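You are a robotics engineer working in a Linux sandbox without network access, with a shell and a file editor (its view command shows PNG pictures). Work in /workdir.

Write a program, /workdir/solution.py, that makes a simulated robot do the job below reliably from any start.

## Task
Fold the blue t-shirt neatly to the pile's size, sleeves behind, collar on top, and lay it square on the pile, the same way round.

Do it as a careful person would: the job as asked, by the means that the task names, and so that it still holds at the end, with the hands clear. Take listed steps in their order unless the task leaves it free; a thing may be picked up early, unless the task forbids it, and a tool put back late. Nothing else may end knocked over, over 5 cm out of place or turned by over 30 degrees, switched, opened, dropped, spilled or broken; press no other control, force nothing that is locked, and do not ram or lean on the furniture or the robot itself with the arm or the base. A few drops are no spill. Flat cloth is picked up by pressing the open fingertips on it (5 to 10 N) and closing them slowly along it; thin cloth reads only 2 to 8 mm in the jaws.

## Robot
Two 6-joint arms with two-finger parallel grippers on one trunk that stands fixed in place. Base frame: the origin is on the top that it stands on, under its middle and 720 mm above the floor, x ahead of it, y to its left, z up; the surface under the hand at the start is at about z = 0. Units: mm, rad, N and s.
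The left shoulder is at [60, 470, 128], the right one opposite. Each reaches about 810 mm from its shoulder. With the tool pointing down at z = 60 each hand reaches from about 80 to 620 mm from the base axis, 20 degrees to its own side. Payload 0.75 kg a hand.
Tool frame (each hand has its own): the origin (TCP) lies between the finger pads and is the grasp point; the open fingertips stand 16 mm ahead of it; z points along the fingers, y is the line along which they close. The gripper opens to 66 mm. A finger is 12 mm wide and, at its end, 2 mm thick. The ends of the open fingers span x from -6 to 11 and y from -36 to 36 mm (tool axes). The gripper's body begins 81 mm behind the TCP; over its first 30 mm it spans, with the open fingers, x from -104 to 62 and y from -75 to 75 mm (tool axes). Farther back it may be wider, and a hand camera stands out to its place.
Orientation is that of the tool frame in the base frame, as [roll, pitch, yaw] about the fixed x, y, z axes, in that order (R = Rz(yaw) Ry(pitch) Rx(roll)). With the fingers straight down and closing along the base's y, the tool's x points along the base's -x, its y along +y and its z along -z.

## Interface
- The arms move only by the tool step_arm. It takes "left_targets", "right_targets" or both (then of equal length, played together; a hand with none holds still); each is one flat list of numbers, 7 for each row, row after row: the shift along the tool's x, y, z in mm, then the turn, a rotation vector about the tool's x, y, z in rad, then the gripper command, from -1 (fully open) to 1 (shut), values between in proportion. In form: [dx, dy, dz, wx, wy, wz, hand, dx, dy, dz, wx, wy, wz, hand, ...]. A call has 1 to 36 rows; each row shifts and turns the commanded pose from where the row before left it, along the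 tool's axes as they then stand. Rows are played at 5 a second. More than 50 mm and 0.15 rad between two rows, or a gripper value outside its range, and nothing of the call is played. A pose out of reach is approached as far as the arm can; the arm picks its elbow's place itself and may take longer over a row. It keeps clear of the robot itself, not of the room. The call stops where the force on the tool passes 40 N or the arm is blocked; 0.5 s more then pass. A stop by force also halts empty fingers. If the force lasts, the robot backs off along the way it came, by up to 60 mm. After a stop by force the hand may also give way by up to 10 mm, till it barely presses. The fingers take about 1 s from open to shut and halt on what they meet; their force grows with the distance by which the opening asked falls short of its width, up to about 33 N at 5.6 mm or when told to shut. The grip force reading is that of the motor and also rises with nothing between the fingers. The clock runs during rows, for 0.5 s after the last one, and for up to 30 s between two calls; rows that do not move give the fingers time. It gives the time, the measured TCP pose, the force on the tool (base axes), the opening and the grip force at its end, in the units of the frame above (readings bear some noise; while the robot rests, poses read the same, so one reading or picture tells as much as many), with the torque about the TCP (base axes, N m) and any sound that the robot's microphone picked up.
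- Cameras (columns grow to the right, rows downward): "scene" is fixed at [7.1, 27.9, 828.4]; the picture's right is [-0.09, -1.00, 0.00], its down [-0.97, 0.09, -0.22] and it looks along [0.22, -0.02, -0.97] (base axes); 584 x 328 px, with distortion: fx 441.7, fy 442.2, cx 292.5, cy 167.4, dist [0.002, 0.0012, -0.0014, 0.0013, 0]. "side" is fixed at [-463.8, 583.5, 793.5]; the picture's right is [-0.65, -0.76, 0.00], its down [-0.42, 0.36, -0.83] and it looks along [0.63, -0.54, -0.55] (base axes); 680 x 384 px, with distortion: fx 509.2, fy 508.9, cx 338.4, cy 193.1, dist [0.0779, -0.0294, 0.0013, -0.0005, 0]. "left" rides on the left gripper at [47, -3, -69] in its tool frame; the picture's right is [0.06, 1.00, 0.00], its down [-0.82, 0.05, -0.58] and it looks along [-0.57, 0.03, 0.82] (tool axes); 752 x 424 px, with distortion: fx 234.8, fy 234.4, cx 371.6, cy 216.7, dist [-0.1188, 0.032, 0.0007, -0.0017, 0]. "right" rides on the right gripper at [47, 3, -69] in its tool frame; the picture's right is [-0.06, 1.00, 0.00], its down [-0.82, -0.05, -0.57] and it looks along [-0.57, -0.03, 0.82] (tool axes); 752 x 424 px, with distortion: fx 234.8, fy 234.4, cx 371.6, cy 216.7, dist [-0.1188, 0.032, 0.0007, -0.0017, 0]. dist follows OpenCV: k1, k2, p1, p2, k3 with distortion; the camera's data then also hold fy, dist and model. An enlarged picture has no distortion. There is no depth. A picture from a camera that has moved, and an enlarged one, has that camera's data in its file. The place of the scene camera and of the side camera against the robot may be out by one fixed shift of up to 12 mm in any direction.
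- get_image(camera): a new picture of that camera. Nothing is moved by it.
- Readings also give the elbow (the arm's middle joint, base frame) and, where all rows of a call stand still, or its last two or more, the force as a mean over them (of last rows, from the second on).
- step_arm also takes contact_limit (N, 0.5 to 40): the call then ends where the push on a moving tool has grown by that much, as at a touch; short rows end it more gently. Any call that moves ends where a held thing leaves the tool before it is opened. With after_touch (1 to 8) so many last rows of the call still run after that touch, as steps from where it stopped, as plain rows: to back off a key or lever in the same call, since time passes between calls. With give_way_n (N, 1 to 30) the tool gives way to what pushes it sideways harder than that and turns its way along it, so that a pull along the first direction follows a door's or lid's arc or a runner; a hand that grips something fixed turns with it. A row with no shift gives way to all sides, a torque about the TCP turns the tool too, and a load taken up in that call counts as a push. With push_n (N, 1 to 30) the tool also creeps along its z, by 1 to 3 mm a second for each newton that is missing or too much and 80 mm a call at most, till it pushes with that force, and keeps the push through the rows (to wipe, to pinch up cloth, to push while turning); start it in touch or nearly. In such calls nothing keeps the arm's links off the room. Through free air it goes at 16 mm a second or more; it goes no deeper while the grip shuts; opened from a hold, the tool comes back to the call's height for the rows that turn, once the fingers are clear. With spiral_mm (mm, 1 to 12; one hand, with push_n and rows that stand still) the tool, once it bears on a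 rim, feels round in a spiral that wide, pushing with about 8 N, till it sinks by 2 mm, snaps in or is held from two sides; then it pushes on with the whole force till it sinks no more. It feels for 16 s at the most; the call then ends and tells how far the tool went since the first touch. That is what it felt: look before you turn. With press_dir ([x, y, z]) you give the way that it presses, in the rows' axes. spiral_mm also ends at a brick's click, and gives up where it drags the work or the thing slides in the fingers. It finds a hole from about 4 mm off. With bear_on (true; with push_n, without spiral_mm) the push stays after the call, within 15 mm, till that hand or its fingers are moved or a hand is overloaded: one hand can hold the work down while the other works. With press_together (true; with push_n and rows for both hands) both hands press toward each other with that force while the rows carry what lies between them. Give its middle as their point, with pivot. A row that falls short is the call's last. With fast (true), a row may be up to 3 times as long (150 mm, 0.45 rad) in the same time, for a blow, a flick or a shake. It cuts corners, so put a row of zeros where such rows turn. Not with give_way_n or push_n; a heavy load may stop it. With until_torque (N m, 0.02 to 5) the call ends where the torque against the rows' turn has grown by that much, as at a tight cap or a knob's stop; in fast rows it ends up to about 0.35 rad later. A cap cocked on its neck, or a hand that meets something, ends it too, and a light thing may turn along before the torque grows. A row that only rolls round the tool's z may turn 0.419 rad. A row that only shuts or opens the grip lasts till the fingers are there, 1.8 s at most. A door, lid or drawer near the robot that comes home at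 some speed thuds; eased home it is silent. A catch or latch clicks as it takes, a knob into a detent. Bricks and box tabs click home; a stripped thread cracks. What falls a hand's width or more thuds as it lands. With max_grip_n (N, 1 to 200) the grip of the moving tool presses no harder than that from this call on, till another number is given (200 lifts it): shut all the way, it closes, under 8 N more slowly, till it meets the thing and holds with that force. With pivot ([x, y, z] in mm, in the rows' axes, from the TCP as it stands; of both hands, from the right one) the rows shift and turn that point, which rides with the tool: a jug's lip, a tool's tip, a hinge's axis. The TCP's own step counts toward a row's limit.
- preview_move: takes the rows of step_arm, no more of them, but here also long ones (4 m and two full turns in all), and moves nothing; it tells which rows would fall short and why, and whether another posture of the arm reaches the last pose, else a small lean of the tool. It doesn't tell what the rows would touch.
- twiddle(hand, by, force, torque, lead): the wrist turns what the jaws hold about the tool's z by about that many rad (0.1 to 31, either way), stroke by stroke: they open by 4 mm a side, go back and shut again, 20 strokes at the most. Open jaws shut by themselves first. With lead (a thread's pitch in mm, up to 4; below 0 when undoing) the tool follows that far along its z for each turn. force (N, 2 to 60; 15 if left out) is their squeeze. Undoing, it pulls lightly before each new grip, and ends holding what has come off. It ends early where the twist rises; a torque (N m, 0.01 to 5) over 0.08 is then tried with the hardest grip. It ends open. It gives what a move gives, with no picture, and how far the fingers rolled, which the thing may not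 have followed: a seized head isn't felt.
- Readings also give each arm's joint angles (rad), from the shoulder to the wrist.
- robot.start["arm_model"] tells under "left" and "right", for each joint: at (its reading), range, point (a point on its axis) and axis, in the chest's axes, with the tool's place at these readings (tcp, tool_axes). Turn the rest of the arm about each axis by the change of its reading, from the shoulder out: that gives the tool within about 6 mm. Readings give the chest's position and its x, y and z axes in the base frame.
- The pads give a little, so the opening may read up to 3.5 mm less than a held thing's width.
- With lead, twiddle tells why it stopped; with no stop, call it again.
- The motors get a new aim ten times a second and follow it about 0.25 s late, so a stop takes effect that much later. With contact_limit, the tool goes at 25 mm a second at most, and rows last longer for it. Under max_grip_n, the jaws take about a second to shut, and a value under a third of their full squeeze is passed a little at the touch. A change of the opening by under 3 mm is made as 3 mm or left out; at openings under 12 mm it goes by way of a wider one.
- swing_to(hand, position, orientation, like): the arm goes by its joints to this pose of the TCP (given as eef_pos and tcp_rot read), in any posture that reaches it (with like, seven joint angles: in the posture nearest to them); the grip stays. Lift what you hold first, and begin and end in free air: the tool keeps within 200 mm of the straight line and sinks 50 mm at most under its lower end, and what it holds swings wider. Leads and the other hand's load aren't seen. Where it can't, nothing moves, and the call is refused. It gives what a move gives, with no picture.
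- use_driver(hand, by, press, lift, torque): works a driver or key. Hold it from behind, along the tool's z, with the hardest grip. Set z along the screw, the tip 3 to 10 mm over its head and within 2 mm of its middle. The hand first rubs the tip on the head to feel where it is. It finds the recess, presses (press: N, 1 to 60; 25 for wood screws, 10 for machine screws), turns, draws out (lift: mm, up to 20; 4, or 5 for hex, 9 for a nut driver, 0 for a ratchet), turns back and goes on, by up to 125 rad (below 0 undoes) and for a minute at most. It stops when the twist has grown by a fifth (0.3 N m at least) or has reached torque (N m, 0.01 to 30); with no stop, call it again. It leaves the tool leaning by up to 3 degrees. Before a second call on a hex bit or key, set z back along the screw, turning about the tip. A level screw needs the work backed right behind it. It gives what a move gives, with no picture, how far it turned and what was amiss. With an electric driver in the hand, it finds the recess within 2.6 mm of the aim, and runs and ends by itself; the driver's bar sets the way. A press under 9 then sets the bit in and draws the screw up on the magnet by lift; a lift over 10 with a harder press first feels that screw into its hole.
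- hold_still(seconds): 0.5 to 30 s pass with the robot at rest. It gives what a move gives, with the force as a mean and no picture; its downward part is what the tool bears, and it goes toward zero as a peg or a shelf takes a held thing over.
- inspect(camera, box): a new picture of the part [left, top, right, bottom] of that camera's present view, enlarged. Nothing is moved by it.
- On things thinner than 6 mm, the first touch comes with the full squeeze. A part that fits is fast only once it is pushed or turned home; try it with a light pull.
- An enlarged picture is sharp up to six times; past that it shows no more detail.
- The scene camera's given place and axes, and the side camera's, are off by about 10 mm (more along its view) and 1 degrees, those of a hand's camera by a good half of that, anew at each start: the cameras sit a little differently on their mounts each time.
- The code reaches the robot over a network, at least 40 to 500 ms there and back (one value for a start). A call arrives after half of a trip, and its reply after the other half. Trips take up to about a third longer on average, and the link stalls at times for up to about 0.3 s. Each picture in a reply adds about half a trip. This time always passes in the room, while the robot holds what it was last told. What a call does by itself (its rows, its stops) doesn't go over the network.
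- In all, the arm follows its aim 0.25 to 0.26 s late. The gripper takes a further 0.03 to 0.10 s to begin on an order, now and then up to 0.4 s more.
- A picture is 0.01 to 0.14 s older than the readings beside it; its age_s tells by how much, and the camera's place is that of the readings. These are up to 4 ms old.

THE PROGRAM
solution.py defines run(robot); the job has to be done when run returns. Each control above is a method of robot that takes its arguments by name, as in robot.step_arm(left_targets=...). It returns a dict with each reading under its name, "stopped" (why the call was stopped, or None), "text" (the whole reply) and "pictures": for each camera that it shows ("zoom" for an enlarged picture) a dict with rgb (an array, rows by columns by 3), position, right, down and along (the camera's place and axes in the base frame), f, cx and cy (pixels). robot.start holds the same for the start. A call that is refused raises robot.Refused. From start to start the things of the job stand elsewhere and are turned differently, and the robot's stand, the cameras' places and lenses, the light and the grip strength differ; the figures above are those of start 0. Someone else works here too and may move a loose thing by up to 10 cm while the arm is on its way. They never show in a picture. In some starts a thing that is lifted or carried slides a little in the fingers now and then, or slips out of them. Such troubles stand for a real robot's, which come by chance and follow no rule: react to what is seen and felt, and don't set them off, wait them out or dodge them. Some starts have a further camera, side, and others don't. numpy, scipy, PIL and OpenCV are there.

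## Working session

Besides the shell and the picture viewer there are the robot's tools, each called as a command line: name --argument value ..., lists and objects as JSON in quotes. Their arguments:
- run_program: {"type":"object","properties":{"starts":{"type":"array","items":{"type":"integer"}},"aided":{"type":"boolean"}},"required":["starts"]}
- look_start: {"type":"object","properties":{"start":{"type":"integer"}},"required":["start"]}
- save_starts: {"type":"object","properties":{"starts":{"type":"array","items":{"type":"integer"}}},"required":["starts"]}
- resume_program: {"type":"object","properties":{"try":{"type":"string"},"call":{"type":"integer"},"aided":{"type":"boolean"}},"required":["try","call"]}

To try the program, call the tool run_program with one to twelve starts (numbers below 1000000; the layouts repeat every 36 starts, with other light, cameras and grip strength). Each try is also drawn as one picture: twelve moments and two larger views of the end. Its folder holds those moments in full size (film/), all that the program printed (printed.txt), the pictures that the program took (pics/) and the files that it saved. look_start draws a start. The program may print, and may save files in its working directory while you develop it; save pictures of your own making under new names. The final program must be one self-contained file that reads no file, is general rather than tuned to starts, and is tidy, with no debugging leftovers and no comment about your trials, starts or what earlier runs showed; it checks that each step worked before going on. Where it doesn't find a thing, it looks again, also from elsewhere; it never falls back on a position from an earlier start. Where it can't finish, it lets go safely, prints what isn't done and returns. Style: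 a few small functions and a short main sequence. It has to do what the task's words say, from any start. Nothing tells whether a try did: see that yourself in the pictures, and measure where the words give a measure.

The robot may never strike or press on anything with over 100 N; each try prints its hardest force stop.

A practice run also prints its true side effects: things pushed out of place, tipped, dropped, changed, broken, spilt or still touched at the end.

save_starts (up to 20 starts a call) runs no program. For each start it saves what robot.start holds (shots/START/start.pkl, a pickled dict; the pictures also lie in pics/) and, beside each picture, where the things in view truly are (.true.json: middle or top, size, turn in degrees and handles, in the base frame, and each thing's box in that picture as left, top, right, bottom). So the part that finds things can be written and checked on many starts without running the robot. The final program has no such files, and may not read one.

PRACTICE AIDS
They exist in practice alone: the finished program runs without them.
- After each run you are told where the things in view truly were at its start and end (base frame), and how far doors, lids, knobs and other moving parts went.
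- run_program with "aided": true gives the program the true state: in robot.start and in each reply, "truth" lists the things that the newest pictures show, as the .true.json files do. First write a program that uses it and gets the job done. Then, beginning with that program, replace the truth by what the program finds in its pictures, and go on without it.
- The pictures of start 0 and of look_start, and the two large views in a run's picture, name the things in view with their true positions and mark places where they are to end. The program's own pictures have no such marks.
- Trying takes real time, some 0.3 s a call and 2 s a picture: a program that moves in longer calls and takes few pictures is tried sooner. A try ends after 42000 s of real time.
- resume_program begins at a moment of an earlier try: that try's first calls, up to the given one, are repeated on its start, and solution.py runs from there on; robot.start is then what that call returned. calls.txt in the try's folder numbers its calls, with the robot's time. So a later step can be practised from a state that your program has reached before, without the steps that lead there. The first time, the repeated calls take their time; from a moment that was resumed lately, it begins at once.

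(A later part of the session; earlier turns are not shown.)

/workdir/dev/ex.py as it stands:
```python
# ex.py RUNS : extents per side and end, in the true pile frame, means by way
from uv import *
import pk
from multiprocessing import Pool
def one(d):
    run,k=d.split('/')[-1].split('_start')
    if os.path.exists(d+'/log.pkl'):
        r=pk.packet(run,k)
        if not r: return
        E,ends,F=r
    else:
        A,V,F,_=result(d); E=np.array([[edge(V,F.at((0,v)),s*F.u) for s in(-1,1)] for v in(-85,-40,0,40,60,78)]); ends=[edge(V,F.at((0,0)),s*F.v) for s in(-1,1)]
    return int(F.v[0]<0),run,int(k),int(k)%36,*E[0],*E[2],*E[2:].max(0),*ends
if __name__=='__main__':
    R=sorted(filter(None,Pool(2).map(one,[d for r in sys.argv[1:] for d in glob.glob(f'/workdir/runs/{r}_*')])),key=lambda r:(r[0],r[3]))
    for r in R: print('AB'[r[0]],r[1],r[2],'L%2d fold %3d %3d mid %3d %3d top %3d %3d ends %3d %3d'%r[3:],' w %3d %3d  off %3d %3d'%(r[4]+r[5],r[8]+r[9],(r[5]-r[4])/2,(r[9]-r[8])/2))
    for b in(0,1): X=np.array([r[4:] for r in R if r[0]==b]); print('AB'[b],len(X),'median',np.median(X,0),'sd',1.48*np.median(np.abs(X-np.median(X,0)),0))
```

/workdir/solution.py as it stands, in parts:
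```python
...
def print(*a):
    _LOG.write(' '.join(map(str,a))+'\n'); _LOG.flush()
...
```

```bash
cd /workdir; sed -n 330,620p dev/core.py
```

```text
    def put_down(self):
        holding = [hand for hand in HANDS if self.goal[hand][6] == SHUT]
        if holding:
            with suppress(Trouble):
                self.move({hand: aim(z=min(self.goal[hand][2], 90)) for hand in holding}, step=30)
            self.let_go(holding)

    def press_and_shut(self, hands, force):
        """Press the open fingertips down and shut them, a second time if the squeeze has stayed weak."""
        down = np.mean([self.pose(hand)[1].inv().apply([0, 0, -1]) for hand in hands], 0)
        self.move(dict({hand: aim() for hand in hands}, rows=7), {hand: aim(jaws=SHUT) for hand in hands},
                  push_n=force, press_dir=(down / np.linalg.norm(down)).tolist(), max_grip_n=25)
        for hand in hands:
            self.goal[hand][2] = self.pose(hand)[0][2]
        weak = [hand for hand in hands if self.readings[hand + "_grip_force"] < 15]
        if weak:
            self.move(dict({hand: aim() for hand in weak}, rows=2), max_grip_n=18)

    def pinch(self, goals, what, thickness=1, force=7, farther=3):
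        """Pinch up the cloth under the goals. A grip thinner than thickness is spread out again and tried harder."""
        goals = {hand: levelled(hand, goal) for hand, goal in goals.items()}
        for attempt in range(4):
            self.move(dict(goals, rows=3), step=25)
            self.move({hand: aim(goal[:2] + unit(goal[3]) * farther * attempt) for hand, goal in goals.items()},
                      {hand: aim(z=23) for hand in goals}, step=10)
            self.press_and_shut(goals, force + 2 * attempt)
            goals = {hand: goal for hand, goal in goals.items()
                     if not self.holds(hand) or (self.opening(hand) < thickness and attempt < 2)}
            if not goals:
                return
            self.open_jaws({hand: goal[6] for hand, goal in goals.items()})
        raise Trouble("the fingers got no hold of " + what)

    def carry(self, *legs, step=45):
        """Move, and check that every hand that held the shirt still does."""
        holding = [hand for hand in HANDS if self.goal[hand][6] == SHUT]
        self.move(*legs, step=step)
        if not all(self.holds(hand) for hand in holding):
            raise Trouble("the shirt slipped out of the fingers")


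# ---------------------------------------------------------------- seeing

def project(camera, points):
    rays = np.asarray(points, float) - camera["position"]
    depth = np.maximum(rays @ camera["along"], 1e-3)
    x, y = rays @ camera["right"] / depth, rays @ camera["down"] / depth
    k1, k2, p1, p2 = camera["dist"][:4]
    r2 = np.minimum(x * x + y * y, 9)
    gain = 1 + k1 * r2 + k2 * r2 * r2
    return np.stack([camera["f"] * (x * gain + 2 * p1 * x * y + p2 * (r2 + 2 * x * x)) + camera["cx"],
                     camera["fy"] * (y * gain + p1 * (r2 + 2 * y * y) + 2 * p2 * x * y) + camera["cy"]], -1)


def blue(view):
    """+1 on the shirt and -1 off it, with the table as the measure of grey. Glare goes with what it blends into."""
    r, g, b = np.log(view.rgb + 12).transpose(2, 0, 1)
    b, g, white = b - r, g - r, view.rgb.min(2)
    glare = white > 0.8 * np.percentile(white, 99.9)
    table = (np.abs(b + 0.12) < 0.24) & (np.abs(g - 0.42 * b) < 0.08) & (white > 50) & ~glare
    if table.any():
        b, g = b - np.percentile(b[table], 35), g - np.percentile(g[table], 35)
    shirt = binary_erosion((b > 0.33) & (g > 0.12) & (b > g), iterations=2)
    other = ~binary_fill_holes(binary_dilation(glare | ((b > 0.22) & (g > 0.06) & (b > g))))
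    return np.where(cv2.watershed(np.uint8(view.rgb), np.int32(shirt + 2 * other)) == 1, 1, -1)


def blue_or_glare(view):
    return np.where(view.rgb[..., 2] > 0.95 * view.rgb.max(), 1, blue(view))


def pale(view):
    """Up to +1 where it is lighter and greener than round about, like the pile's top, and down to -1."""
    rgb = cv2.blur(view.rgb, (3, 3))
    light = np.log((rgb.min(2) + 20) / (265 - rgb.min(2))) + rgb @ np.float32([-1, 2, -1]) / 50
    around = np.ones([int(56 * view.camera["f"] / (view.camera["position"][2] - view.z)) | 1] * 2)
    high = cv2.dilate(np.where(view.clear, light, -9), around)
    low = cv2.erode(np.where(view.clear, light, 9), around)
    return np.clip(2 * (2 * light - high - low) / (np.abs(high - low) + 0.5), -1, 1)


def fingertips(pose, opening):
    return pose[0] + pose[1].apply([(6, side * opening / 2, 16) for side in (-1, 1)])


def mount_error(camera, pose, grey, known):
    """How far a hand's camera sits from its given place, judged by where the dark open fingertips stand in grey,
    the sum of its pictures. While that is unclear, the known value remains."""
    tips, found = fingertips(pose, OPEN), []
    for side, tip in zip((-1, 1), project(camera, tips)):
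        wedge = np.ones((61, 61), np.float32)
        cv2.fillPoly(wedge, [np.array([(0, 0), (60, 21), (60, 70), (14, 70), (-3, 22)]) * (side, 1) + (30, 20)], 0)
        around = cv2.getRectSubPix(grey, (141, 141), (tip[0], tip[1] + 10))
        _, score, _, at = cv2.minMaxLoc(cv2.matchTemplate(around, wedge, cv2.TM_CCOEFF_NORMED))
        if score < 0.7:
            return known
        found.append(tip + at - 40)
    best = least_squares(lambda shift: (project(camera, tips - pose[1].apply(shift)) - found).ravel(), np.zeros(3))
    return best.x if np.abs(best.fun).max() < 4 else known


class View:
    """A new picture, read on a level plane: +1 on the colour sought, -1 off it, 0 where it does not tell."""

    def __init__(self, arms, name, colour, z):
        self.name, self.z = name, z
        self.camera = self.picture = arms.robot.get_image(camera=name)["pictures"][name]
        self.rgb = cv2.GaussianBlur(self.picture["rgb"].astype(np.float32), (0, 0), 0.8)
        self.clear = np.ones(self.rgb.shape[:2], np.uint8)
        if name in HANDS:
            self.read_pose = arms.read_pose(name)
            if arms.opening(name) > OPEN - 2:
                arms.greys[name] += self.rgb.mean(2)
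                arms.mounts[name] = mount_error(self.picture, self.read_pose, arms.greys[name], arms.mounts[name])
            self.place_camera(arms)
            finger = np.array([(-16, -16), (10, -12), (330, 30), (450, 30), (450, 330), (60, 330), (-18, 25)])
            for side, tip in zip((-1, 1), project(self.camera, fingertips(arms.pose(name), arms.opening(name)))):
                cv2.fillPoly(self.clear, [np.int32(tip + finger * (side, 1))], 0)
        self.evidence = np.float32(colour(self) * self.clear)

    def place_camera(self, arms):
        """Allow for what is known by now of the joints' offsets and of the camera's mount."""
        position, rotation = displaced(self.name, self.read_pose, arms.offsets[self.name])
        turn = rotation * self.read_pose[1].inv()
        axes = {axis: turn.apply(self.picture[axis]) for axis in ("right", "down", "along")}
        from_tool = turn.apply(self.picture["position"] - self.read_pose[0]) + rotation.apply(arms.mounts[self.name])
        self.camera = dict(self.picture, position=position + from_tool, **axes)

    def __call__(self, xy):
        pixels = project(self.camera, np.concatenate([xy, np.full_like(xy[..., :1], self.z)], -1))
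        return cv2.remap(self.evidence, pixels.astype(np.float32), None, cv2.INTER_LINEAR)


def square(half, cell):
    line = np.arange(-int(half / cell), int(half / cell) + 1) * float(cell)
    return np.stack(np.meshgrid(line, line), -1)


def fit(view, outline, frame, spot, size, reach, span, cell=2):
    """Shift frame by up to reach and turn it by up to span till the outline, within size of its
    point spot, suits the view best. Gives that frame and the share of the outline that agrees."""
    grid = square(max(size), cell)
    inside = np.zeros(grid.shape[:2], np.uint8)
    cv2.fillPoly(inside, [np.int32(((np.array(outline) - spot) / cell + len(grid) // 2) * 16)], 1, shift=4)
    depth = cell * (cv2.distanceTransform(inside, cv2.DIST_L2, 5) - cv2.distanceTransform(1 - inside, cv2.DIST_L2, 5))
    window = np.clip(3 - 3 * np.linalg.norm(grid / size, axis=2), 0, 1)
    weights = np.float32(np.sign(depth) * np.exp(-(np.clip(depth, -99, 99) / 22) ** 2) * window)
    best, search = (frame, -1), square(max(size) + reach, cell) + spot
    for turn in np.linspace(-span, span, 2 * int(span / 0.045) + 1):
        tried = frame.pinned(spot, frame.at(spot), turn)
        scores = cv2.matchTemplate(view(tried.at(search)), weights, cv2.TM_CCORR) / np.abs(weights).sum()
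        _, score, _, at = cv2.minMaxLoc(scores)
        if score > best[1]:
            best = tried.pinned(spot, tried.at(spot + (np.array(at) - len(scores) // 2) * cell)), score
    return best


def edge(view, start, way, reach=150):
    """The distance from start along way at which the colour ends."""
    distances = np.arange(0.0, reach)
    band = start + distances[:, None, None] * way + np.arange(-12, 13, 3)[:, None] * left_of(way)
    return distances[np.argmax(np.cumsum(view(band).mean(1)))]


def home_in(arms, hand, grip, frame):
    """Bring a hand down over a grip, fitting its outline anew on the way; gives the goal for the pinch.
    If the outline is lost, the hand starts again from higher up and searches more widely."""
    first, last = grip.parts[0], grip.parts[-1]
    for highest, first_doubt in ((150, grip.doubt), (240, np.add(grip.doubt, (60, 0.3)))):
        arms.rise([hand], highest)
        for z, part, doubt in ((highest, first, first_doubt), (105, first, (26, 0.15)), (62, last, (22, 0))):
            facing = frame.at(grip.facing) - frame.origin
            arms.move({hand: aim(frame.at(first[0]), z, heading(facing), facing * grip.lean, OPEN)})
            seen, score = fit(View(arms, hand, blue, grip.z), grip.outline, frame, *part, *doubt)
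            if score < 0.4:
                break
            frame = seen
        else:
            return aim(frame.at(grip.point), 45, heading(facing), facing * grip.lean, grip.jaws)
    raise Trouble(grip.name + " was not found")


def look_down(arms, hand, point, along, colour, z, height):
    """The view of a point on the level z from a hand that faces along or against the given way."""
    facing = unit(wrap(heading(along), heading(point - ARM_ROOT[hand][:2]), np.pi))
    arms.rise([hand], z + 75)
    arms.move({hand: aim(point + (32 - 0.21 * height) * facing, max(z + height, arms.goal[hand][2]),
                         heading(facing), (0, 0), OPEN)}, {hand: aim(z=z + height)})
    return View(arms, hand, colour, z)


def middle_across(arms, hand, point, along, height=60):
    """The middle of the folded shirt beside point, its width there and the view."""
    view = look_down(arms, hand, point, along, blue, 8, height)
    left, right = (edge(view, point, side * left_of(along)) for side in (1, -1))
    return point + left_of(along) * (left - right) / 2, left + right, view


def find_end(arms, hand, tip, out):
    """The middle of the folded shirt's end that points along out."""
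    for height in (140, 75):
        middle, _, view = middle_across(arms, hand, tip - 35 * out, out, height)
        tip = middle + out * (edge(view, middle - 30 * out, out) - 30)
    return tip


def find_heap(arms):
    """The crumpled shirt's frame, as the first camera that sees it well has it."""
    for name in ("scene", *HANDS):
        view = View(arms, name, blue, 12)
        heap, score = fit(view, HEAP, Frame((100, 0), np.pi / 2), (120, -15), (190, 150), 300, np.pi, 4)
        if score > 0.5:
            return heap
    raise Trouble("the crumpled shirt was not found")


def fit_pile(view, frame, reach, span):
    return fit(view, PILE, frame, (0, 0), (170, 190), reach, span, 4)


def look_at_pile(arms, hand, pile, distance, outward, sideways, turn, colour=pale, z=RIM_LEVEL):
    """Aim a hand's camera at the pile and give its view."""
    out = unit(heading(pile.origin - ARM_ROOT[hand][:2]))
    yaw = heading(out) + turn * SIDE[hand]
    lean = outward * out + sideways * SIDE[hand] * left_of(out) - 0.19 * unit(yaw)
    tcp = (*pile.origin, RIM_LEVEL) - orientation(lean, yaw).apply((47 - 0.19 * distance, 0, 0.98 * distance - 69))
    arms.move({hand: aim(tcp[:2], tcp[2], yaw, lean, OPEN)})
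    return View(arms, hand, colour, z)


def near_and_far(pile):
    return HANDS if pile.origin[1] > 0 else HANDS[::-1]


def rim_equations(view, seen, pile):
    """For each clear bit of the rim: its factors for the arm's offsets and the pile's x, y and turn, and its gap."""
    bits = [(a + (b - a) * share, left_of(unit(heading(b - a)))) for a, b in zip(RIM, RIM[1:])
            for share in np.linspace(0, 1, 2 * int(np.linalg.norm(b - a) / 12) + 1)[1::2]]
    (rim, outward), steps = map(np.array, zip(*bits)), np.arange(-12, 12.1, 0.5)
    sums = np.cumsum(view(seen.at(rim[:, None, :2] + outward[:, None] * (steps[:, None] - 0.25))), 1)
    found = np.c_[seen.at(rim[:, :2] + outward * steps[sums.argmax(1), None]), [view.z] * len(rim)]
    rim, outward = np.c_[pile.at(rim[:, :2]), rim[:, 2]], outward @ [pile.u, pile.v]
    rays = found - view.camera["position"]
    normals = np.c_[outward, -(rays[:, :2] * outward).sum(1) / rays[:, 2]]
    shifts = [np.cross(axis, found - point) for point, axis in zip(*joints(view.name, *view.read_pose))]
    shifts += [(-1, 0, 0), (0, -1, 0), np.cross(rim - (*pile.origin, 0), (0, 0, 1)), rim - found]
    clear = (sums.max(1) - np.maximum(sums[:, -1], 0) > 6) & (normals[:, 2] > 0)
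    return np.transpose([(normals * shift).sum(1) for shift in shifts])[clear]


def adjust(arms, pile, fits):
    """Alter the joints' offsets and the pile's place so that the fits of all views agree, outliers apart."""
    rows = []
    for view, seen in fits:
        own = rim_equations(view, seen, pile)
        rows.append(np.c_[own[:, :8] * (view.name == "left"), own[:, :8] * (view.name == "right"), own[:, 8:]])
    factors, gaps = np.vstack(rows)[:, :-1], np.vstack(rows)[:, -1]
    stiffness = np.diag((4 / np.r_[USUAL_OFFSETS, USUAL_OFFSETS, 100, 100, 1]) ** 2)
    pull, weights = stiffness @ np.r_[arms.offsets["left"], arms.offsets["right"], 0, 0, 0], 1
    for _ in range(10):
        change = np.linalg.solve(factors.T * weights @ factors + stiffness, factors.T * weights @ gaps - pull)
        weights = 1 / (1 + ((gaps - factors @ change) / 2.5) ** 2)
    arms.offsets = {"left": arms.offsets["left"] + change[:8], "right": arms.offsets["right"] + change[8:16]}
    return Frame(pile.origin + change[16:18], pile.angle + change[18])


def reconcile(arms, views, pile):
    """The pile's place by all views, which also settle which end is the collar."""
    pile = max(pile, Frame(pile.origin, pile.angle + np.pi),
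               key=lambda frame: sum(fit_pile(view, frame, 90, 0.25)[1] for view in views))
    for doubt in ((90, 0.25), (30, 0.1), (8, 0)):
        fits = [(view, *fit_pile(view, pile, *doubt)) for view in views]
        pile = adjust(arms, pile, [(view, seen) for view, seen, score in fits if score > 0.2])
        for view in views:
            view.place_camera(arms)
    return pile


def survey(arms, pile):
    """Look at the pile from many postures of both arms; this gives its place and the offsets of their joints."""
    views = []
    for hand, plan in zip(near_and_far(pile), (NEAR_VIEWS, FAR_VIEWS)):
        views += [look_at_pile(arms, hand, pile, *how) for how in plan]
        arms.park([hand])
    return reconcile(arms, views, pile)


def pile_guesses(arms):
    """Likely places of the pile as the parked hands and the scene camera see them, the best first."""
    fits = [fit_pile(View(arms, name, pale, RIM_LEVEL), Frame((200, 230 * side), 0), 140, np.pi)
```

```bash
cd /workdir; sed -n 620,870p dev/core.py
```

```text
    fits = [fit_pile(View(arms, name, pale, RIM_LEVEL), Frame((200, 230 * side), 0), 140, np.pi)
            for hand, side in SIDE.items() for name in (hand, "scene")]
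    return [frame for frame, _ in sorted(fits, key=lambda found: -found[1])]


def find_pile(arms):
    """The pile's frame, with v toward its collar."""
    for guess in pile_guesses(arms):
        hand = near_and_far(guess)[0]
        pile, score = fit_pile(look_at_pile(arms, hand, guess, *NEAR_VIEWS[0]), guess, 120, np.pi)
        if score > 0.33:
            return survey(arms, pile)
        arms.park([hand])
    raise Trouble("the pile was not found")


def check_pile(arms, pile):
    """The pile's place, found anew if it has been moved."""
    hand = near_and_far(pile)[0]
    seen, score = fit_pile(look_at_pile(arms, hand, pile, *NEAR_VIEWS[0]), pile, 120, 0.5)
    arms.park([hand])
    stayed = score > 0.25 and np.abs(pile.inside(seen.at(RIM[:, :2])) - RIM[:, :2]).max() < 13
    return pile if stayed else find_pile(arms)


# ---------------------------------------------------------------- folding

def take(arms, frame, thickness=1, **grips):
    """Find and pinch the grips that are named for the hands, looking first where frame has them.
    If they do not agree with each other, the shirt has been moved in between and they are sought anew."""
    for _ in range(3):
        goals = {hand: home_in(arms, hand, grip, frame) for hand, grip in grips.items()}
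        shifts = [goals[hand][:2] - frame.at(grip.point) for hand, grip in grips.items()]
        if np.linalg.norm(shifts[-1] - shifts[0]) < 45:
            break
        frame = Frame(frame.origin + shifts[-1], frame.angle, frame.flip)
    arms.pinch(goals, " and ".join(grip.name for grip in grips.values()), thickness)


def spread(arms, way):
    """Let the shirt hang by its cuffs and lay it face up with the hem toward x * way; the left hand lets go.
    Gives the frame in which the hem is to be expected."""
    x, y, early, last = (330, 95, (-48, -44), 175) if way > 0 else (160, 130, (40, 10), 140)

    def hold(back, half, z, lean, **pace):
        return dict({hand: aim((x - way * back, y + side * half), z, -side * np.pi / 2, (0, -side * lean))
                     for hand, side in SIDE.items()}, **pace)

    arms.carry(dict({hand: aim(z=100) for hand in HANDS}, step=30), hold(way * (x - 270), 160, 280, 0.5),
               hold(way * (x - 270), 215, 420, 0.6))
    arms.carry(hold(early[0], 220, 415, 0.6), hold(early[1], 228, 365, 0.5, step=25), hold(0, 228, 320, 0.4, step=15))
    left_x = max(190, x - 225 * way)
    arms.carry(hold(90, 228, 260, 0.4),
               dict(left=aim((left_x, y + 228), last, lean=(0, -0.3)),
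                    right=aim((max(135, x - 225 * way), y - 228), last)),
               dict(left=aim((left_x, y + 210), 150 if way > 0 else 70)))
    arms.let_go(["left"])
    arms.move(dict(left=aim((280, y + 170), 300, jaws=OPEN)))
    return Frame((0, 0), np.pi / 2 * (1 - way), way).pinned(HEM.point, (311, -40) if way > 0 else (174, 48))


def lay_collar(arms, way):
    """Hang the shirt by cuff and hem and lay its collar part flat; the right hand lets go. The cloth between the
    hands stays a little slack, or the collar would buckle. Gives the frame in which the shoulder is to be expected."""
    y = -200 if way > 0 else 0
    if way > 0:
        path = [((-70, 182, 519), (-70, -90, 430)), ((-89, 171, 472), (-85, -112, 405), 25),
                ((-164, 164, 412), (-160, -120, 345), 20), ((0, 332, 142), (180, 120, 70), 35)]
    else:
        path = [((-70, 215, 530), (-70, -90, 430)), ((-165, 198, 480), (-160, -120, 405), 25),
                ((-140, 216, 365), (-130, -100, 290), 35), ((-20, 360, 150), (160, 105, 70), 35)]

    def hold(hem, cuff, step=45):
        return dict({hand: aim((282 + way * ahead, y + left), z, yaw, (0, 0)) for hand, (ahead, left, z), yaw
                     in zip(HANDS, (hem, cuff), (-np.pi / 2, np.pi / 2 * (1 + way)))}, step=step)

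    arms.carry(dict(left=aim(z=100), right=aim(z=200), step=30),
               dict(left=aim((270 + 40 * way, y + 170), 400, -np.pi / 2 * (1 + way / 2), (0, -0.3)),
                    right=aim((270 - 40 * way, y - 70), 300, np.pi / 2 * (1 + way / 2), (0, 0.2))),
               hold(*path[0]), hold(*path[1]))
    arms.carry(hold(*path[2]), hold(*path[3]))
    arms.let_go(["right"])
    return Frame((0, 0), 1.6 + 0.25 * way, way).pinned(SHOULDER.point, (282 + 70 * way, y + 50 - 4 * way))


def free_place(pile, way):
    """Where the long folded strip can lie clear of the pile, in reach of both hands."""
    angle, middle, shift = (1.47, (287, -85), (0, -1)) if way > 0 else (2.1, (290, 55), (0.3, 1))
    rim = pile.at(square(1, 0.2).reshape(-1, 2) * (95, 112))
    for distance in range(0, 200, 5):
        strip = Frame(middle + distance * np.array(shift), angle, way)
        if (np.abs(strip.inside(rim)) > (139, 223)).any(1).all():
            return strip.pinned((0, STRIP_LENGTH / 2), strip.origin)
    raise Trouble("there is no room beside the pile")


def landing_errors(arms, strip):
    """For each hand: how much farther along u than planned the first side's edge has come to lie."""
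    planned = {"right": (63 - 5 * strip.flip, 112), "left": (-27 - 5 * strip.flip, 400)}
    return {hand: np.clip(edge(View(arms, hand, blue, 3), strip.at((u - 35, v)), strip.u, 70) - 35, -20, 20)
            for hand, (u, v) in planned.items()}


def fold_sides(arms, strip):
    """Hang the shirt by one side and lay it down to and fro, so that both sides come to lie under it.
    The way back follows where the first side has landed; if that is short, the strip is made narrower."""
    errors, narrower = dict.fromkeys(HANDS, 0), {"right": 5.5 + 3.5 * strip.flip, "left": 3 + 3 * strip.flip}

    def hold(u, z, lean=0.0, **pace):
        """The wider pinch at the hem has used up more cloth, so that hand keeps nearer to where the cloth lands."""
        places = {"right": (u, SHOULDER.point[1] - 3, z), "left": (u - 14 * lean, HEM.point[1] + 7, z - 10 + 20 * lean)}
        goals, hanging = {}, min(z / 187, 1)
        for hand, (u, v, z) in places.items():
            facing, less = -strip.v * SIDE[hand], narrower[hand] - min(errors[hand], 0) / 2
            goals[hand] = aim(strip.at((u + 0.9 * errors[hand] - less * (1 - hanging), v)), z - less * hanging,
                              heading(facing), 0.15 * facing - lean * strip.u)
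        return dict(goals, **pace)

    y = arms.goal["left"][1]
    arms.carry(dict(left=aim(z=200), right=aim(z=100), step=30),
               dict(left=aim((280, y - 12), 390, -np.pi / 2, (0, -0.2)),
                    right=aim((280, y - 382), 390, np.pi / 2, (0, 0.2))),
               hold(131, 369))
    arms.carry(hold(131, 369, rows=3), hold(27, 304), step=30)
    arms.carry(hold(-73, 226), hold(-104, 191), step=30)
    errors = landing_errors(arms, strip)
    arms.carry(hold(-107, 187), hold(-87, 177), hold(-50, 152, 0.1), hold(4, 120, 0.3), hold(44, 90, 0.5), step=25)
    arms.carry(hold(77, 54, 0.5), hold(92, 26, 0.5, step=12), step=25)
    arms.let_go(HANDS, away=strip.u * 12)


def measure_strip(arms, strip):
    """The strip's frame, with its origin where it is to be doubled, and its width there."""
    collar = find_end(arms, "right", strip.at((0, 4)), -strip.v)
    arms.park(["right"])
    hem = find_end(arms, "left", strip.at((0, STRIP_LENGTH)), strip.v)
    if abs(np.linalg.norm(hem - collar) - STRIP_LENGTH) > 70:
        raise Trouble("the shirt does not lie flat with its sides folded")
    along = unit(heading(hem - collar))
    expected = collar + along * (FOLDED_LENGTH - 2)
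    middle, width, _ = middle_across(arms, "left", expected, along)
    arms.park(["left"])
    if abs(width - STRIP_WIDTH) > 30:
        middle, width = expected, STRIP_WIDTH
    return Frame(middle, heading(-along)), width


def astride(frame, holds, v, z, lifted=0.0, jaws=KEEP, **pace):
    """Goals for both hands, facing each other across the v axis of frame and shifted together into reach.
    holds has the u of each hand's fingertips and its lean; the second hand leans more if it has to make room.
    As the strip is lifted (0 to 1), both lean farther inward, which keeps its sides from swinging open."""
    goals, least = {}, 0
    for hand, (u, lean) in holds.items():
        inward = -np.sign(u) * frame.u
        goals[hand] = aim(frame.at((u, v)), z, heading(inward), inward * max(lean + 0.2 * lifted, least), jaws)
        taken = nearest_lean(hand, goals[hand])
        goals[hand][:3] += tilt(taken).apply((0, 0, TO_TIPS))
        least = 1.2 - taken @ inward
    shift = sum(into_reach(hand, goal[:2], goal[2]) for hand, goal in goals.items())
    for goal in goals.values():
        goal[:2] += shift
    return dict(goals, **pace)


def take_strip(arms, fold, width, way, near, far):
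    """Pinch the strip where each side lies under it. The hand from the pile's side leans as little as lets it face
    squarely across. Gives the holds as they have come out, drawn a little apart."""
    half = 42.5 - 1.25 * way + np.clip(0.15 * (width - STRIP_WIDTH), -0.5, 2.5)
    for lean in (0.31, 0.37, 0.43, 0.49, 0.55):
        holds = {far: (-half, 0.89), near: (half, lean)}
        goals = astride(fold, holds, 0, 32, jaws=62)
        if abs(wrap(levelled(near, goals[near])[3] - goals[near][3])) < 0.1:
            break
    arms.move(astride(fold, holds, 0, 190), astride(fold, holds, 0, 70))
    arms.pinch(goals, "the strip", thickness=4.2, force=9, farther=-5)
    for hand, (u, lean) in holds.items():
        position, rotation = arms.pose(hand)
        holds[hand] = fold.inside((position + rotation.apply((0, 0, TO_TIPS)))[:2])[0] + 3 * np.sign(u), lean
    return holds


def against_swing(pile, holds, high, way):
    """The pile's frame, turned about its folded end against the swing of the hanging collar end. That goes toward
    the side that was folded last, or away from the far hand if that has to lean more for the sake of its reach."""
    far, folded_end = near_and_far(pile)[1], (0, -FOLDED_LENGTH / 2)
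    goal = astride(pile, holds, 118, high, 1)[far]
    more_lean = (nearest_lean(far, goal) - goal[4:6]) @ pile.u
    return pile.pinned(folded_end, pile.at(folded_end), np.interp(more_lean, (0, 0.25), (-0.03 * way, 0.045)))


def lay_on_pile(arms, fold, width, pile, way):
    """Lift the strip across its middle, so that it hangs doubled, and lay it down from the collar on."""
    holds, high = take_strip(arms, fold, width, way, *near_and_far(pile)), PILE_TOP + FOLDED_LENGTH + 14
    pile = against_swing(pile, holds, high, way)
    first, last, turn = fold.at((0, 110 if pile.v[0] > 0 else 0)), pile.at((0, 118)), wrap(pile.angle - fold.angle)
    arms.carry(astride(fold, holds, 10, 82, step=25),
               *[astride(Frame(first + (last - first) * share, fold.angle + turn * share), holds, 0, high, share)
                 for share in np.linspace(0, 1, 5)], step=30)
    for v, z, lifted in ((117, 221, 1), (108, 204, 1), (80, 176, 1), (-20, 81, 0.6), (-77, 37, 0), (-94, 26, 0)):
        arms.true_up_together()
        arms.carry(astride(pile, holds, v, PILE_TOP + z, lifted, rows=3), step=25)
    arms.let_go(HANDS, away=-pile.v * 15)


def misfit(view, pile):
    """By how much the folded shirt's edges and size differ from the pile's, or its collar from its middle, at most."""
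    gaps = []
    for way, size in zip((pile.u, pile.v), PILE_SIZE):
        starts = pile.origin + np.outer((-55, 0, 55), left_of(way))
        gaps.append([max(edge(view, start, side * way) for start in starts) - size / 2 for side in (-1, 1)])
    collar, _ = fit(view, SHIRT, Frame(pile.at((0, 116)), pile.angle + np.pi), COLLAR[0], (75, 30), 50, 0.15)
    off_middle = pile.inside(collar.origin)[0] - (gaps[0][1] - gaps[0][0]) / 2
    return np.abs([*np.ravel(gaps), *np.sum(gaps, 1), off_middle]).max()


def check_result(arms, pile):
    """Look at the folded shirt from above, a second time in case it is overexposed."""
    arms.park()
    for colour in (blue, blue_or_glare):
        if misfit(look_at_pile(arms, near_and_far(pile)[0], pile, *NEAR_VIEWS[0], colour, PILE_TOP + 15), pile) <= 25:
            return
    raise Trouble("the shirt's size, edges or collar are more than 25 mm from where they belong")


def fold_shirt(arms):
    """The whole job. way is 1 where the shirt's hem is to be spread away from the robot, and -1 where toward it."""
    arms.park()
    pile = find_pile(arms)
    heap = find_heap(arms)
    way = -np.sign(heap.u[1])
    take(arms, heap, left=CUFFS[int(way < 0)], right=CUFFS[int(way > 0)])
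    take(arms, spread(arms, way), thickness=2.65, left=HEM)
    take(arms, lay_collar(arms, way), right=SHOULDER)
    strip = free_place(pile, way)
    fold_sides(arms, strip)
    fold, width = measure_strip(arms, strip)
    pile = check_pile(arms, pile)
    lay_on_pile(arms, fold, width, pile, way)
    check_result(arms, pile)


def run(robot):
    arms = Arms(robot)
    try:
        fold_shirt(arms)
    except (Trouble, robot.Refused) as trouble:
        print("Not done:", trouble)
        with suppress(Trouble, robot.Refused):
            arms.put_down()
    with suppress(Trouble, robot.Refused):
        arms.park()
```

```bash
cd /workdir; cp dev/core.py solution.py; python3 -c "import ast;ast.parse(open('solution.py').read());print('ok')"
```

```text
ok
```

run_program --starts '[480,481,482,483,484,485,486,487,488,489,490,491]' --aided false

```text
start 480: the program ran to its end; ended at 239 s after 125 calls; force stops 0; side effects: none; picture: runs/053_start480/film.png
truly, at the start (base frame, mm): blue t-shirt middle [253.0, 76.0, 25.0], its own corners (two of the hem, then the upper outer ends) [[213.0, 73.0, 2.0], [270.0, 45.0, 39.0], [318.0, -13.0, 18.0], [164.0, 151.0, 1.0]], the middle of its top edge [385.0, 76.0, 5.0], 23% lying open; folded t-shirt middle [144.0, -208.0, 31.0], turned -112.0 degrees; folded t-shirt middle [153.0, -204.0, 10.0], turned -115.0 degrees
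truly, at the end (base frame, mm): blue t-shirt middle [134.0, -199.0, 56.0], its own corners (two of the hem, then the upper outer ends) [[220.0, -182.0, 46.0], [177.0, -282.0, 55.0], [196.0, -204.0, 60.0], [191.0, -225.0, 43.0]], the middle of its top edge [242.0, -259.0, 43.0], 31% lying open; folded t-shirt middle [144.0, -208.0, 31.0], turned -112.0 degrees; folded t-shirt middle [153.0, -204.0, 10.0], turned -115.0 degrees

start 481: the program ran to its end; ended at 211 s after 122 calls; force stops 0; side effects: none; picture: runs/053_start481/film.png
truly, at the start (base frame, mm): blue t-shirt middle [146.0, 108.0, 25.0], its own corners (two of the hem, then the upper outer ends) [[107.0, 117.0, 2.0], [154.0, 74.0, 39.0], [183.0, 5.0, 18.0], [80.0, 205.0, 1.0]], the middle of its top edge [272.0, 72.0, 5.0], 23% lying open; folded t-shirt middle [201.0, -182.0, 31.0], turned -57.0 degrees; folded t-shirt middle [206.0, -177.0, 10.0], turned -60.0 degrees
truly, at the end (base frame, mm): blue t-shirt middle [190.0, -191.0, 58.0], its own corners (two of the hem, then the upper outer ends) [[232.0, -113.0, 46.0], [251.0, -195.0, 47.0], [259.0, -164.0, 54.0], [227.0, -165.0, 45.0]], the middle of its top edge [287.0, -118.0, 43.0], 29% lying open; folded t-shirt middle [201.0, -182.0, 31.0], turned -57.0 degrees; folded t-shirt middle [206.0, -177.0, 10.0], turned -60.0 degrees

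start 482: the program ran to its end; ended at 209 s after 122 calls; force stops 0; side effects: none; picture: runs/053_start482/film.png
truly, at the start (base frame, mm): blue t-shirt middle [200.0, 67.0, 25.0], its own corners (two of the hem, then the upper outer ends) [[171.0, 96.0, 2.0], [188.0, 34.0, 38.0], [176.0, -40.0, 18.0], [196.0, 184.0, 1.0]], the middle of its top edge [287.0, -31.0, 5.0], 22% lying open; folded t-shirt middle [169.0, -223.0, 31.0], turned -71.0 degrees; folded t-shirt middle [178.0, -213.0, 10.0], turned -73.0 degrees
truly, at the end (base frame, mm): blue t-shirt middle [157.0, -225.0, 56.0], its own corners (two of the hem, then the upper outer ends) [[213.0, -169.0, 45.0], [233.0, -254.0, 61.0], [199.0, -167.0, 63.0], [229.0, -230.0, 53.0]], the middle of its top edge [274.0, -188.0, 43.0], 30% lying open; folded t-shirt middle [169.0, -223.0, 31.0], turned -71.0 degrees; folded t-shirt middle [178.0, -213.0, 10.0], turned -73.0 degrees

start 483: the program ran to its end; ended at 214 s after 122 calls; force stops 0; side effects: none; picture: runs/053_start483/film.png
truly, at the start (base frame, mm): blue t-shirt middle [254.0, 67.0, 25.0], its own corners (two of the hem, then the upper outer ends) [[213.0, 66.0, 2.0], [269.0, 36.0, 39.0], [315.0, -24.0, 18.0], [167.0, 145.0, 1.0]], the middle of its top edge [385.0, 62.0, 5.0], 22% lying open; folded t-shirt middle [186.0, -253.0, 31.0], turned -91.0 degrees; folded t-shirt middle [196.0, -251.0, 10.0], turned -94.0 degrees
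truly, at the end (base frame, mm): blue t-shirt middle [175.0, -249.0, 57.0], its own corners (two of the hem, then the upper outer ends) [[254.0, -212.0, 46.0], [221.0, -276.0, 49.0], [234.0, -214.0, 60.0], [235.0, -273.0, 42.0]], the middle of its top edge [297.0, -262.0, 43.0], 29% lying open; folded t-shirt middle [186.0, -253.0, 31.0], turned -91.0 degrees; folded t-shirt middle [196.0, -251.0, 10.0], turned -94.0 degrees

start 484: the program ran to its end; ended at 181 s after 122 calls; force stops 0; side effects: none; picture: runs/053_start484/film.png
truly, at the start (base frame, mm): blue t-shirt middle [158.0, 108.0, 25.0], its own corners (two of the hem, then the upper outer ends) [[118.0, 107.0, 2.0], [174.0, 77.0, 39.0], [218.0, 16.0, 18.0], [73.0, 187.0, 1.0]], the middle of its top edge [289.0, 101.0, 5.0], 22% lying open; folded t-shirt middle [221.0, -233.0, 31.0], turned -109.0 degrees; folded t-shirt middle [230.0, -231.0, 10.0], turned -111.0 degrees
truly, at the end (base frame, mm): blue t-shirt middle [211.0, -227.0, 55.0], its own corners (two of the hem, then the upper outer ends) [[319.0, -160.0, 55.0], [245.0, -287.0, 53.0], [265.0, -243.0, 60.0], [255.0, -265.0, 51.0]], the middle of its top edge [327.0, -278.0, 43.0], 32% lying open; folded t-shirt middle [221.0, -233.0, 31.0], turned -109.0 degrees; folded t-shirt middle [230.0, -231.0, 10.0], turned -111.0 degrees

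start 485: the program ran to its end; ended at 200 s after 122 calls; force stops 0; side effects: none; picture: runs/053_start485/film.png
truly, at the start (base frame, mm): blue t-shirt middle [286.0, 87.0, 25.0], its own corners (two of the hem, then the upper outer ends) [[247.0, 97.0, 2.0], [293.0, 53.0, 39.0], [322.0, -16.0, 18.0], [221.0, 185.0, 1.0]], the middle of its top edge [412.0, 50.0, 5.0], 23% lying open; folded t-shirt middle [220.0, -252.0, 31.0], turned -56.0 degrees; folded t-shirt middle [225.0, -247.0, 10.0], turned -59.0 degrees
truly, at the end (base frame, mm): blue t-shirt middle [210.0, -262.0, 57.0], its own corners (two of the hem, then the upper outer ends) [[243.0, -218.0, 51.0], [289.0, -258.0, 56.0], [249.0, -212.0, 65.0], [272.0, -242.0, 45.0]], the middle of its top edge [314.0, -198.0, 43.0], 30% lying open; folded t-shirt middle [220.0, -253.0, 31.0], turned -56.0 degrees; folded t-shirt middle [225.0, -247.0, 10.0], turned -59.0 degrees

start 486: the program ran to its end; ended at 201 s after 122 calls; force stops 0; side effects: none; picture: runs/053_start486/film.png
truly, at the start (base frame, mm): blue t-shirt middle [160.0, -99.0, 25.0], its own corners (two of the hem, then the upper outer ends) [[193.0, -123.0, 2.0], [167.0, -65.0, 39.0], [168.0, 10.0, 18.0], [181.0, -214.0, 1.0]], the middle of its top edge [60.0, -15.0, 5.0], 23% lying open; folded t-shirt middle [213.0, 203.0, 31.0], turned 118.0 degrees; folded t-shirt middle [207.0, 199.0, 10.0], turned 115.0 degrees
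truly, at the end (base frame, mm): blue t-shirt middle [224.0, 210.0, 55.0], its own corners (two of the hem, then the upper outer ends) [[179.0, 123.0, 46.0], [134.0, 259.0, 46.0], [152.0, 171.0, 47.0], [167.0, 212.0, 62.0]], the middle of its top edge [125.0, 132.0, 43.0], 32% lying open; folded t-shirt middle [213.0, 203.0, 31.0], turned 118.0 degrees; folded t-shirt middle [207.0, 199.0, 10.0], turned 115.0 degrees

start 487: the program ran to its end; ended at 183 s after 122 calls; force stops 0; side effects: none; picture: runs/053_start487/film.png
truly, at the start (base frame, mm): blue t-shirt middle [223.0, 117.0, 25.0], its own corners (two of the hem, then the upper outer ends) [[183.0, 114.0, 2.0], [240.0, 86.0, 39.0], [287.0, 28.0, 18.0], [134.0, 192.0, 1.0]], the middle of its top edge [355.0, 116.0, 5.0], 23% lying open; folded t-shirt middle [188.0, -237.0, 31.0], turned -117.0 degrees; folded t-shirt middle [197.0, -233.0, 10.0], turned -120.0 degrees
truly, at the end (base frame, mm): blue t-shirt middle [181.0, -228.0, 59.0], its own corners (two of the hem, then the upper outer ends) [[270.0, -229.0, 52.0], [211.0, -287.0, 60.0], [248.0, -237.0, 67.0], [214.0, -255.0, 43.0]], the middle of its top edge [287.0, -288.0, 43.0], 29% lying open; folded t-shirt middle [188.0, -237.0, 31.0], turned -117.0 degrees; folded t-shirt middle [197.0, -233.0, 10.0], turned -120.0 degrees

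start 488: the program ran to its end; ended at 186 s after 122 calls; force stops 0; side effects: none; picture: runs/053_start488/film.png
truly, at the start (base frame, mm): blue t-shirt middle [230.0, -15.0, 25.0], its own corners (two of the hem, then the upper outer ends) [[266.0, -33.0, 2.0], [231.0, 20.0, 39.0], [221.0, 94.0, 18.0], [269.0, -125.0, 1.0]], the middle of its top edge [117.0, 52.0, 5.0], 23% lying open; folded t-shirt middle [230.0, 285.0, 31.0], turned 103.0 degrees; folded t-shirt middle [220.0, 273.0, 10.0], turned 101.0 degrees
truly, at the end (base frame, mm): blue t-shirt middle [242.0, 296.0, 57.0], its own corners (two of the hem, then the upper outer ends) [[178.0, 237.0, 49.0], [168.0, 326.0, 56.0], [166.0, 294.0, 46.0], [162.0, 316.0, 62.0]], the middle of its top edge [125.0, 259.0, 43.0], 28% lying open; folded t-shirt middle [230.0, 285.0, 31.0], turned 103.0 degrees; folded t-shirt middle [220.0, 273.0, 10.0], turned 101.0 degrees

start 489: the program ran to its end; ended at 221 s after 122 calls; force stops 0; side effects: none; picture: runs/053_start489/film.png
truly, at the start (base frame, mm): blue t-shirt middle [230.0, 61.0, 25.0], its own corners (two of the hem, then the upper outer ends) [[199.0, 87.0, 2.0], [221.0, 27.0, 39.0], [215.0, -47.0, 18.0], [216.0, 177.0, 1.0]], the middle of its top edge [325.0, -30.0, 5.0], 23% lying open; folded t-shirt middle [244.0, -243.0, 31.0], turned -115.0 degrees; folded t-shirt middle [253.0, -239.0, 10.0], turned -118.0 degrees
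truly, at the end (base frame, mm): blue t-shirt middle [228.0, -238.0, 56.0], its own corners (two of the hem, then the upper outer ends) [[292.0, -258.0, 49.0], [263.0, -285.0, 45.0], [297.0, -243.0, 61.0], [269.0, -263.0, 43.0]], the middle of its top edge [338.0, -298.0, 43.0], 30% lying open; folded t-shirt middle [244.0, -243.0, 31.0], turned -115.0 degrees; folded t-shirt middle [253.0, -239.0, 10.0], turned -118.0 degrees

start 490: the program ran to its end; ended at 211 s after 122 calls; force stops 0; side effects: none; picture: runs/053_start490/film.png
truly, at the start (base frame, mm): blue t-shirt middle [285.0, 8.0, 25.0], its own corners (two of the hem, then the upper outer ends) [[245.0, 18.0, 2.0], [291.0, -27.0, 39.0], [317.0, -97.0, 18.0], [223.0, 107.0, 1.0]], the middle of its top edge [409.0, -34.0, 5.0], 23% lying open; folded t-shirt middle [179.0, -224.0, 31.0], turned -77.0 degrees; folded t-shirt middle [189.0, -212.0, 10.0], turned -80.0 degrees
truly, at the end (base frame, mm): blue t-shirt middle [169.0, -229.0, 57.0], its own corners (two of the hem, then the upper outer ends) [[226.0, -182.0, 48.0], [219.0, -234.0, 55.0], [237.0, -203.0, 61.0], [240.0, -234.0, 46.0]], the middle of its top edge [292.0, -208.0, 42.0], 30% lying open; folded t-shirt middle [179.0, -224.0, 31.0], turned -77.0 degrees; folded t-shirt middle [189.0, -212.0, 10.0], turned -80.0 degrees

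start 491: the program ran to its end; ended at 227 s after 122 calls; force stops 0; side effects: none; picture: runs/053_start491/film.png
truly, at the start (base frame, mm): blue t-shirt middle [205.0, 48.0, 25.0], its own corners (two of the hem, then the upper outer ends) [[167.0, 62.0, 2.0], [208.0, 14.0, 39.0], [229.0, -59.0, 18.0], [152.0, 152.0, 1.0]], the middle of its top edge [326.0, -3.0, 5.0], 22% lying open; folded t-shirt middle [71.0, -211.0, 31.0], turned -106.0 degrees
truly, at the end (base frame, mm): blue t-shirt middle [56.0, -200.0, 59.0], its own corners (two of the hem, then the upper outer ends) [[116.0, -192.0, 49.0], [95.0, -264.0, 66.0], [133.0, -194.0, 57.0], [93.0, -207.0, 42.0]], the middle of its top edge [176.0, -225.0, 43.0], 28% lying open; folded t-shirt middle [71.0, -211.0, 31.0], turned -106.0 degrees; folded t-shirt middle [81.0, -210.0, 10.0], turned -109.0 degrees
```

```bash
cd /workdir/dev; python3 uv.py 053; python3 ex.py 053
```

```text
053 480 A fit 0.67 widths [182 186 195 200 198 194] extent [106  95] 201 ends [120 107] 227 
053 481 A fit 0.47 widths [161 167 176 183 179 172] extent [90 93] 183 ends [117  99] 216 
053 482 A fit 0.62 widths [176 180 187 190 192 190] extent [99 94] 193 ends [121 108] 229 
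053 483 A fit 0.47 widths [170 179 181 187 188 185] extent [100  89] 189 ends [113 111] 224 
053 484 A fit 0.51 widths [165 195 201 205 190 187] extent [103 108] 211 ends [115 105] 220 
053 485 A fit 0.67 widths [181 190 194 195 196 199] extent [ 93 106] 199 ends [122 108] 230 
053 486 B fit 0.68 widths [181 190 205 200 201 202] extent [100 108] 208 ends [121 108] 229 
053 487 A fit 0.68 widths [175 177 185 190 190 190] extent [101  91] 192 ends [120 114] 234 
053 488 B fit 0.72 widths [175 183 197 211 215 210] extent [101 114] 215 ends [129 113] 242 
053 489 A fit 0.73 widths [177 180 182 183 184 183] extent [91 97] 188 ends [125 109] 234 
053 490 A fit 0.70 widths [186 186 191 194 193 189] extent [ 94 101] 195 ends [119 114] 233 
053 491 A fit 0.69 widths [174 178 185 187 184 181] extent [102  85] 187 ends [118 104] 222 
A 053 480 L12 fold  91  91 mid 101  94 top 106  95 ends 117 104  w 182 201  off   0  -5
A 053 481 L13 fold  85  76 mid  87  89 top  90  93 ends 117  90  w 161 183  off  -4   1
A 053 482 L14 fold  90  86 mid  95  92 top  99  94 ends 119 101  w 176 193  off  -2  -2
A 053 483 L15 fold  83  87 mid  92  89 top 100  89 ends 113 103  w 170 189  off   2  -5
A 053 484 L16 fold  72  93 mid 103  98 top 103 108 ends 115 103  w 165 211  off  10   2
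A 053 485 L17 fold  88  93 mid  91 103 top  93 106 ends 122 103  w 181 199  off   2   6
A 053 487 L19 fold  84  91 mid  94  91 top 101  91 ends 120 105  w 175 192  off   3  -5
A 053 489 L21 fold  91  86 mid  90  92 top  90  97 ends 124 101  w 177 187  off  -2   3
A 053 490 L22 fold  93  93 mid  94  97 top  94 101 ends 119 109  w 186 195  off   0   3
A 053 491 L23 fold  91  83 mid 100  85 top 102  85 ends 118 100  w 174 187  off  -4  -8
B 053 486 L18 fold  93  88 mid  97 108 top 100 108 ends 120 105  w 181 208  off  -2   4
B 053 488 L20 fold  82  93 mid  94 103 top 101 114 ends 129 104  w 175 215  off   5   6
A 10 median [ 89.   89.   94.   92.   99.5  94.5 118.5 103. ] sd [4.4 5.2 5.2 4.4 6.7 6.7 2.2 3. ]
B 2 median [ 87.5  90.5  95.5 105.5 100.5 111.  124.5 104.5] sd [8.1 3.7 2.2 3.7 0.7 4.4 6.7 0.7]
```

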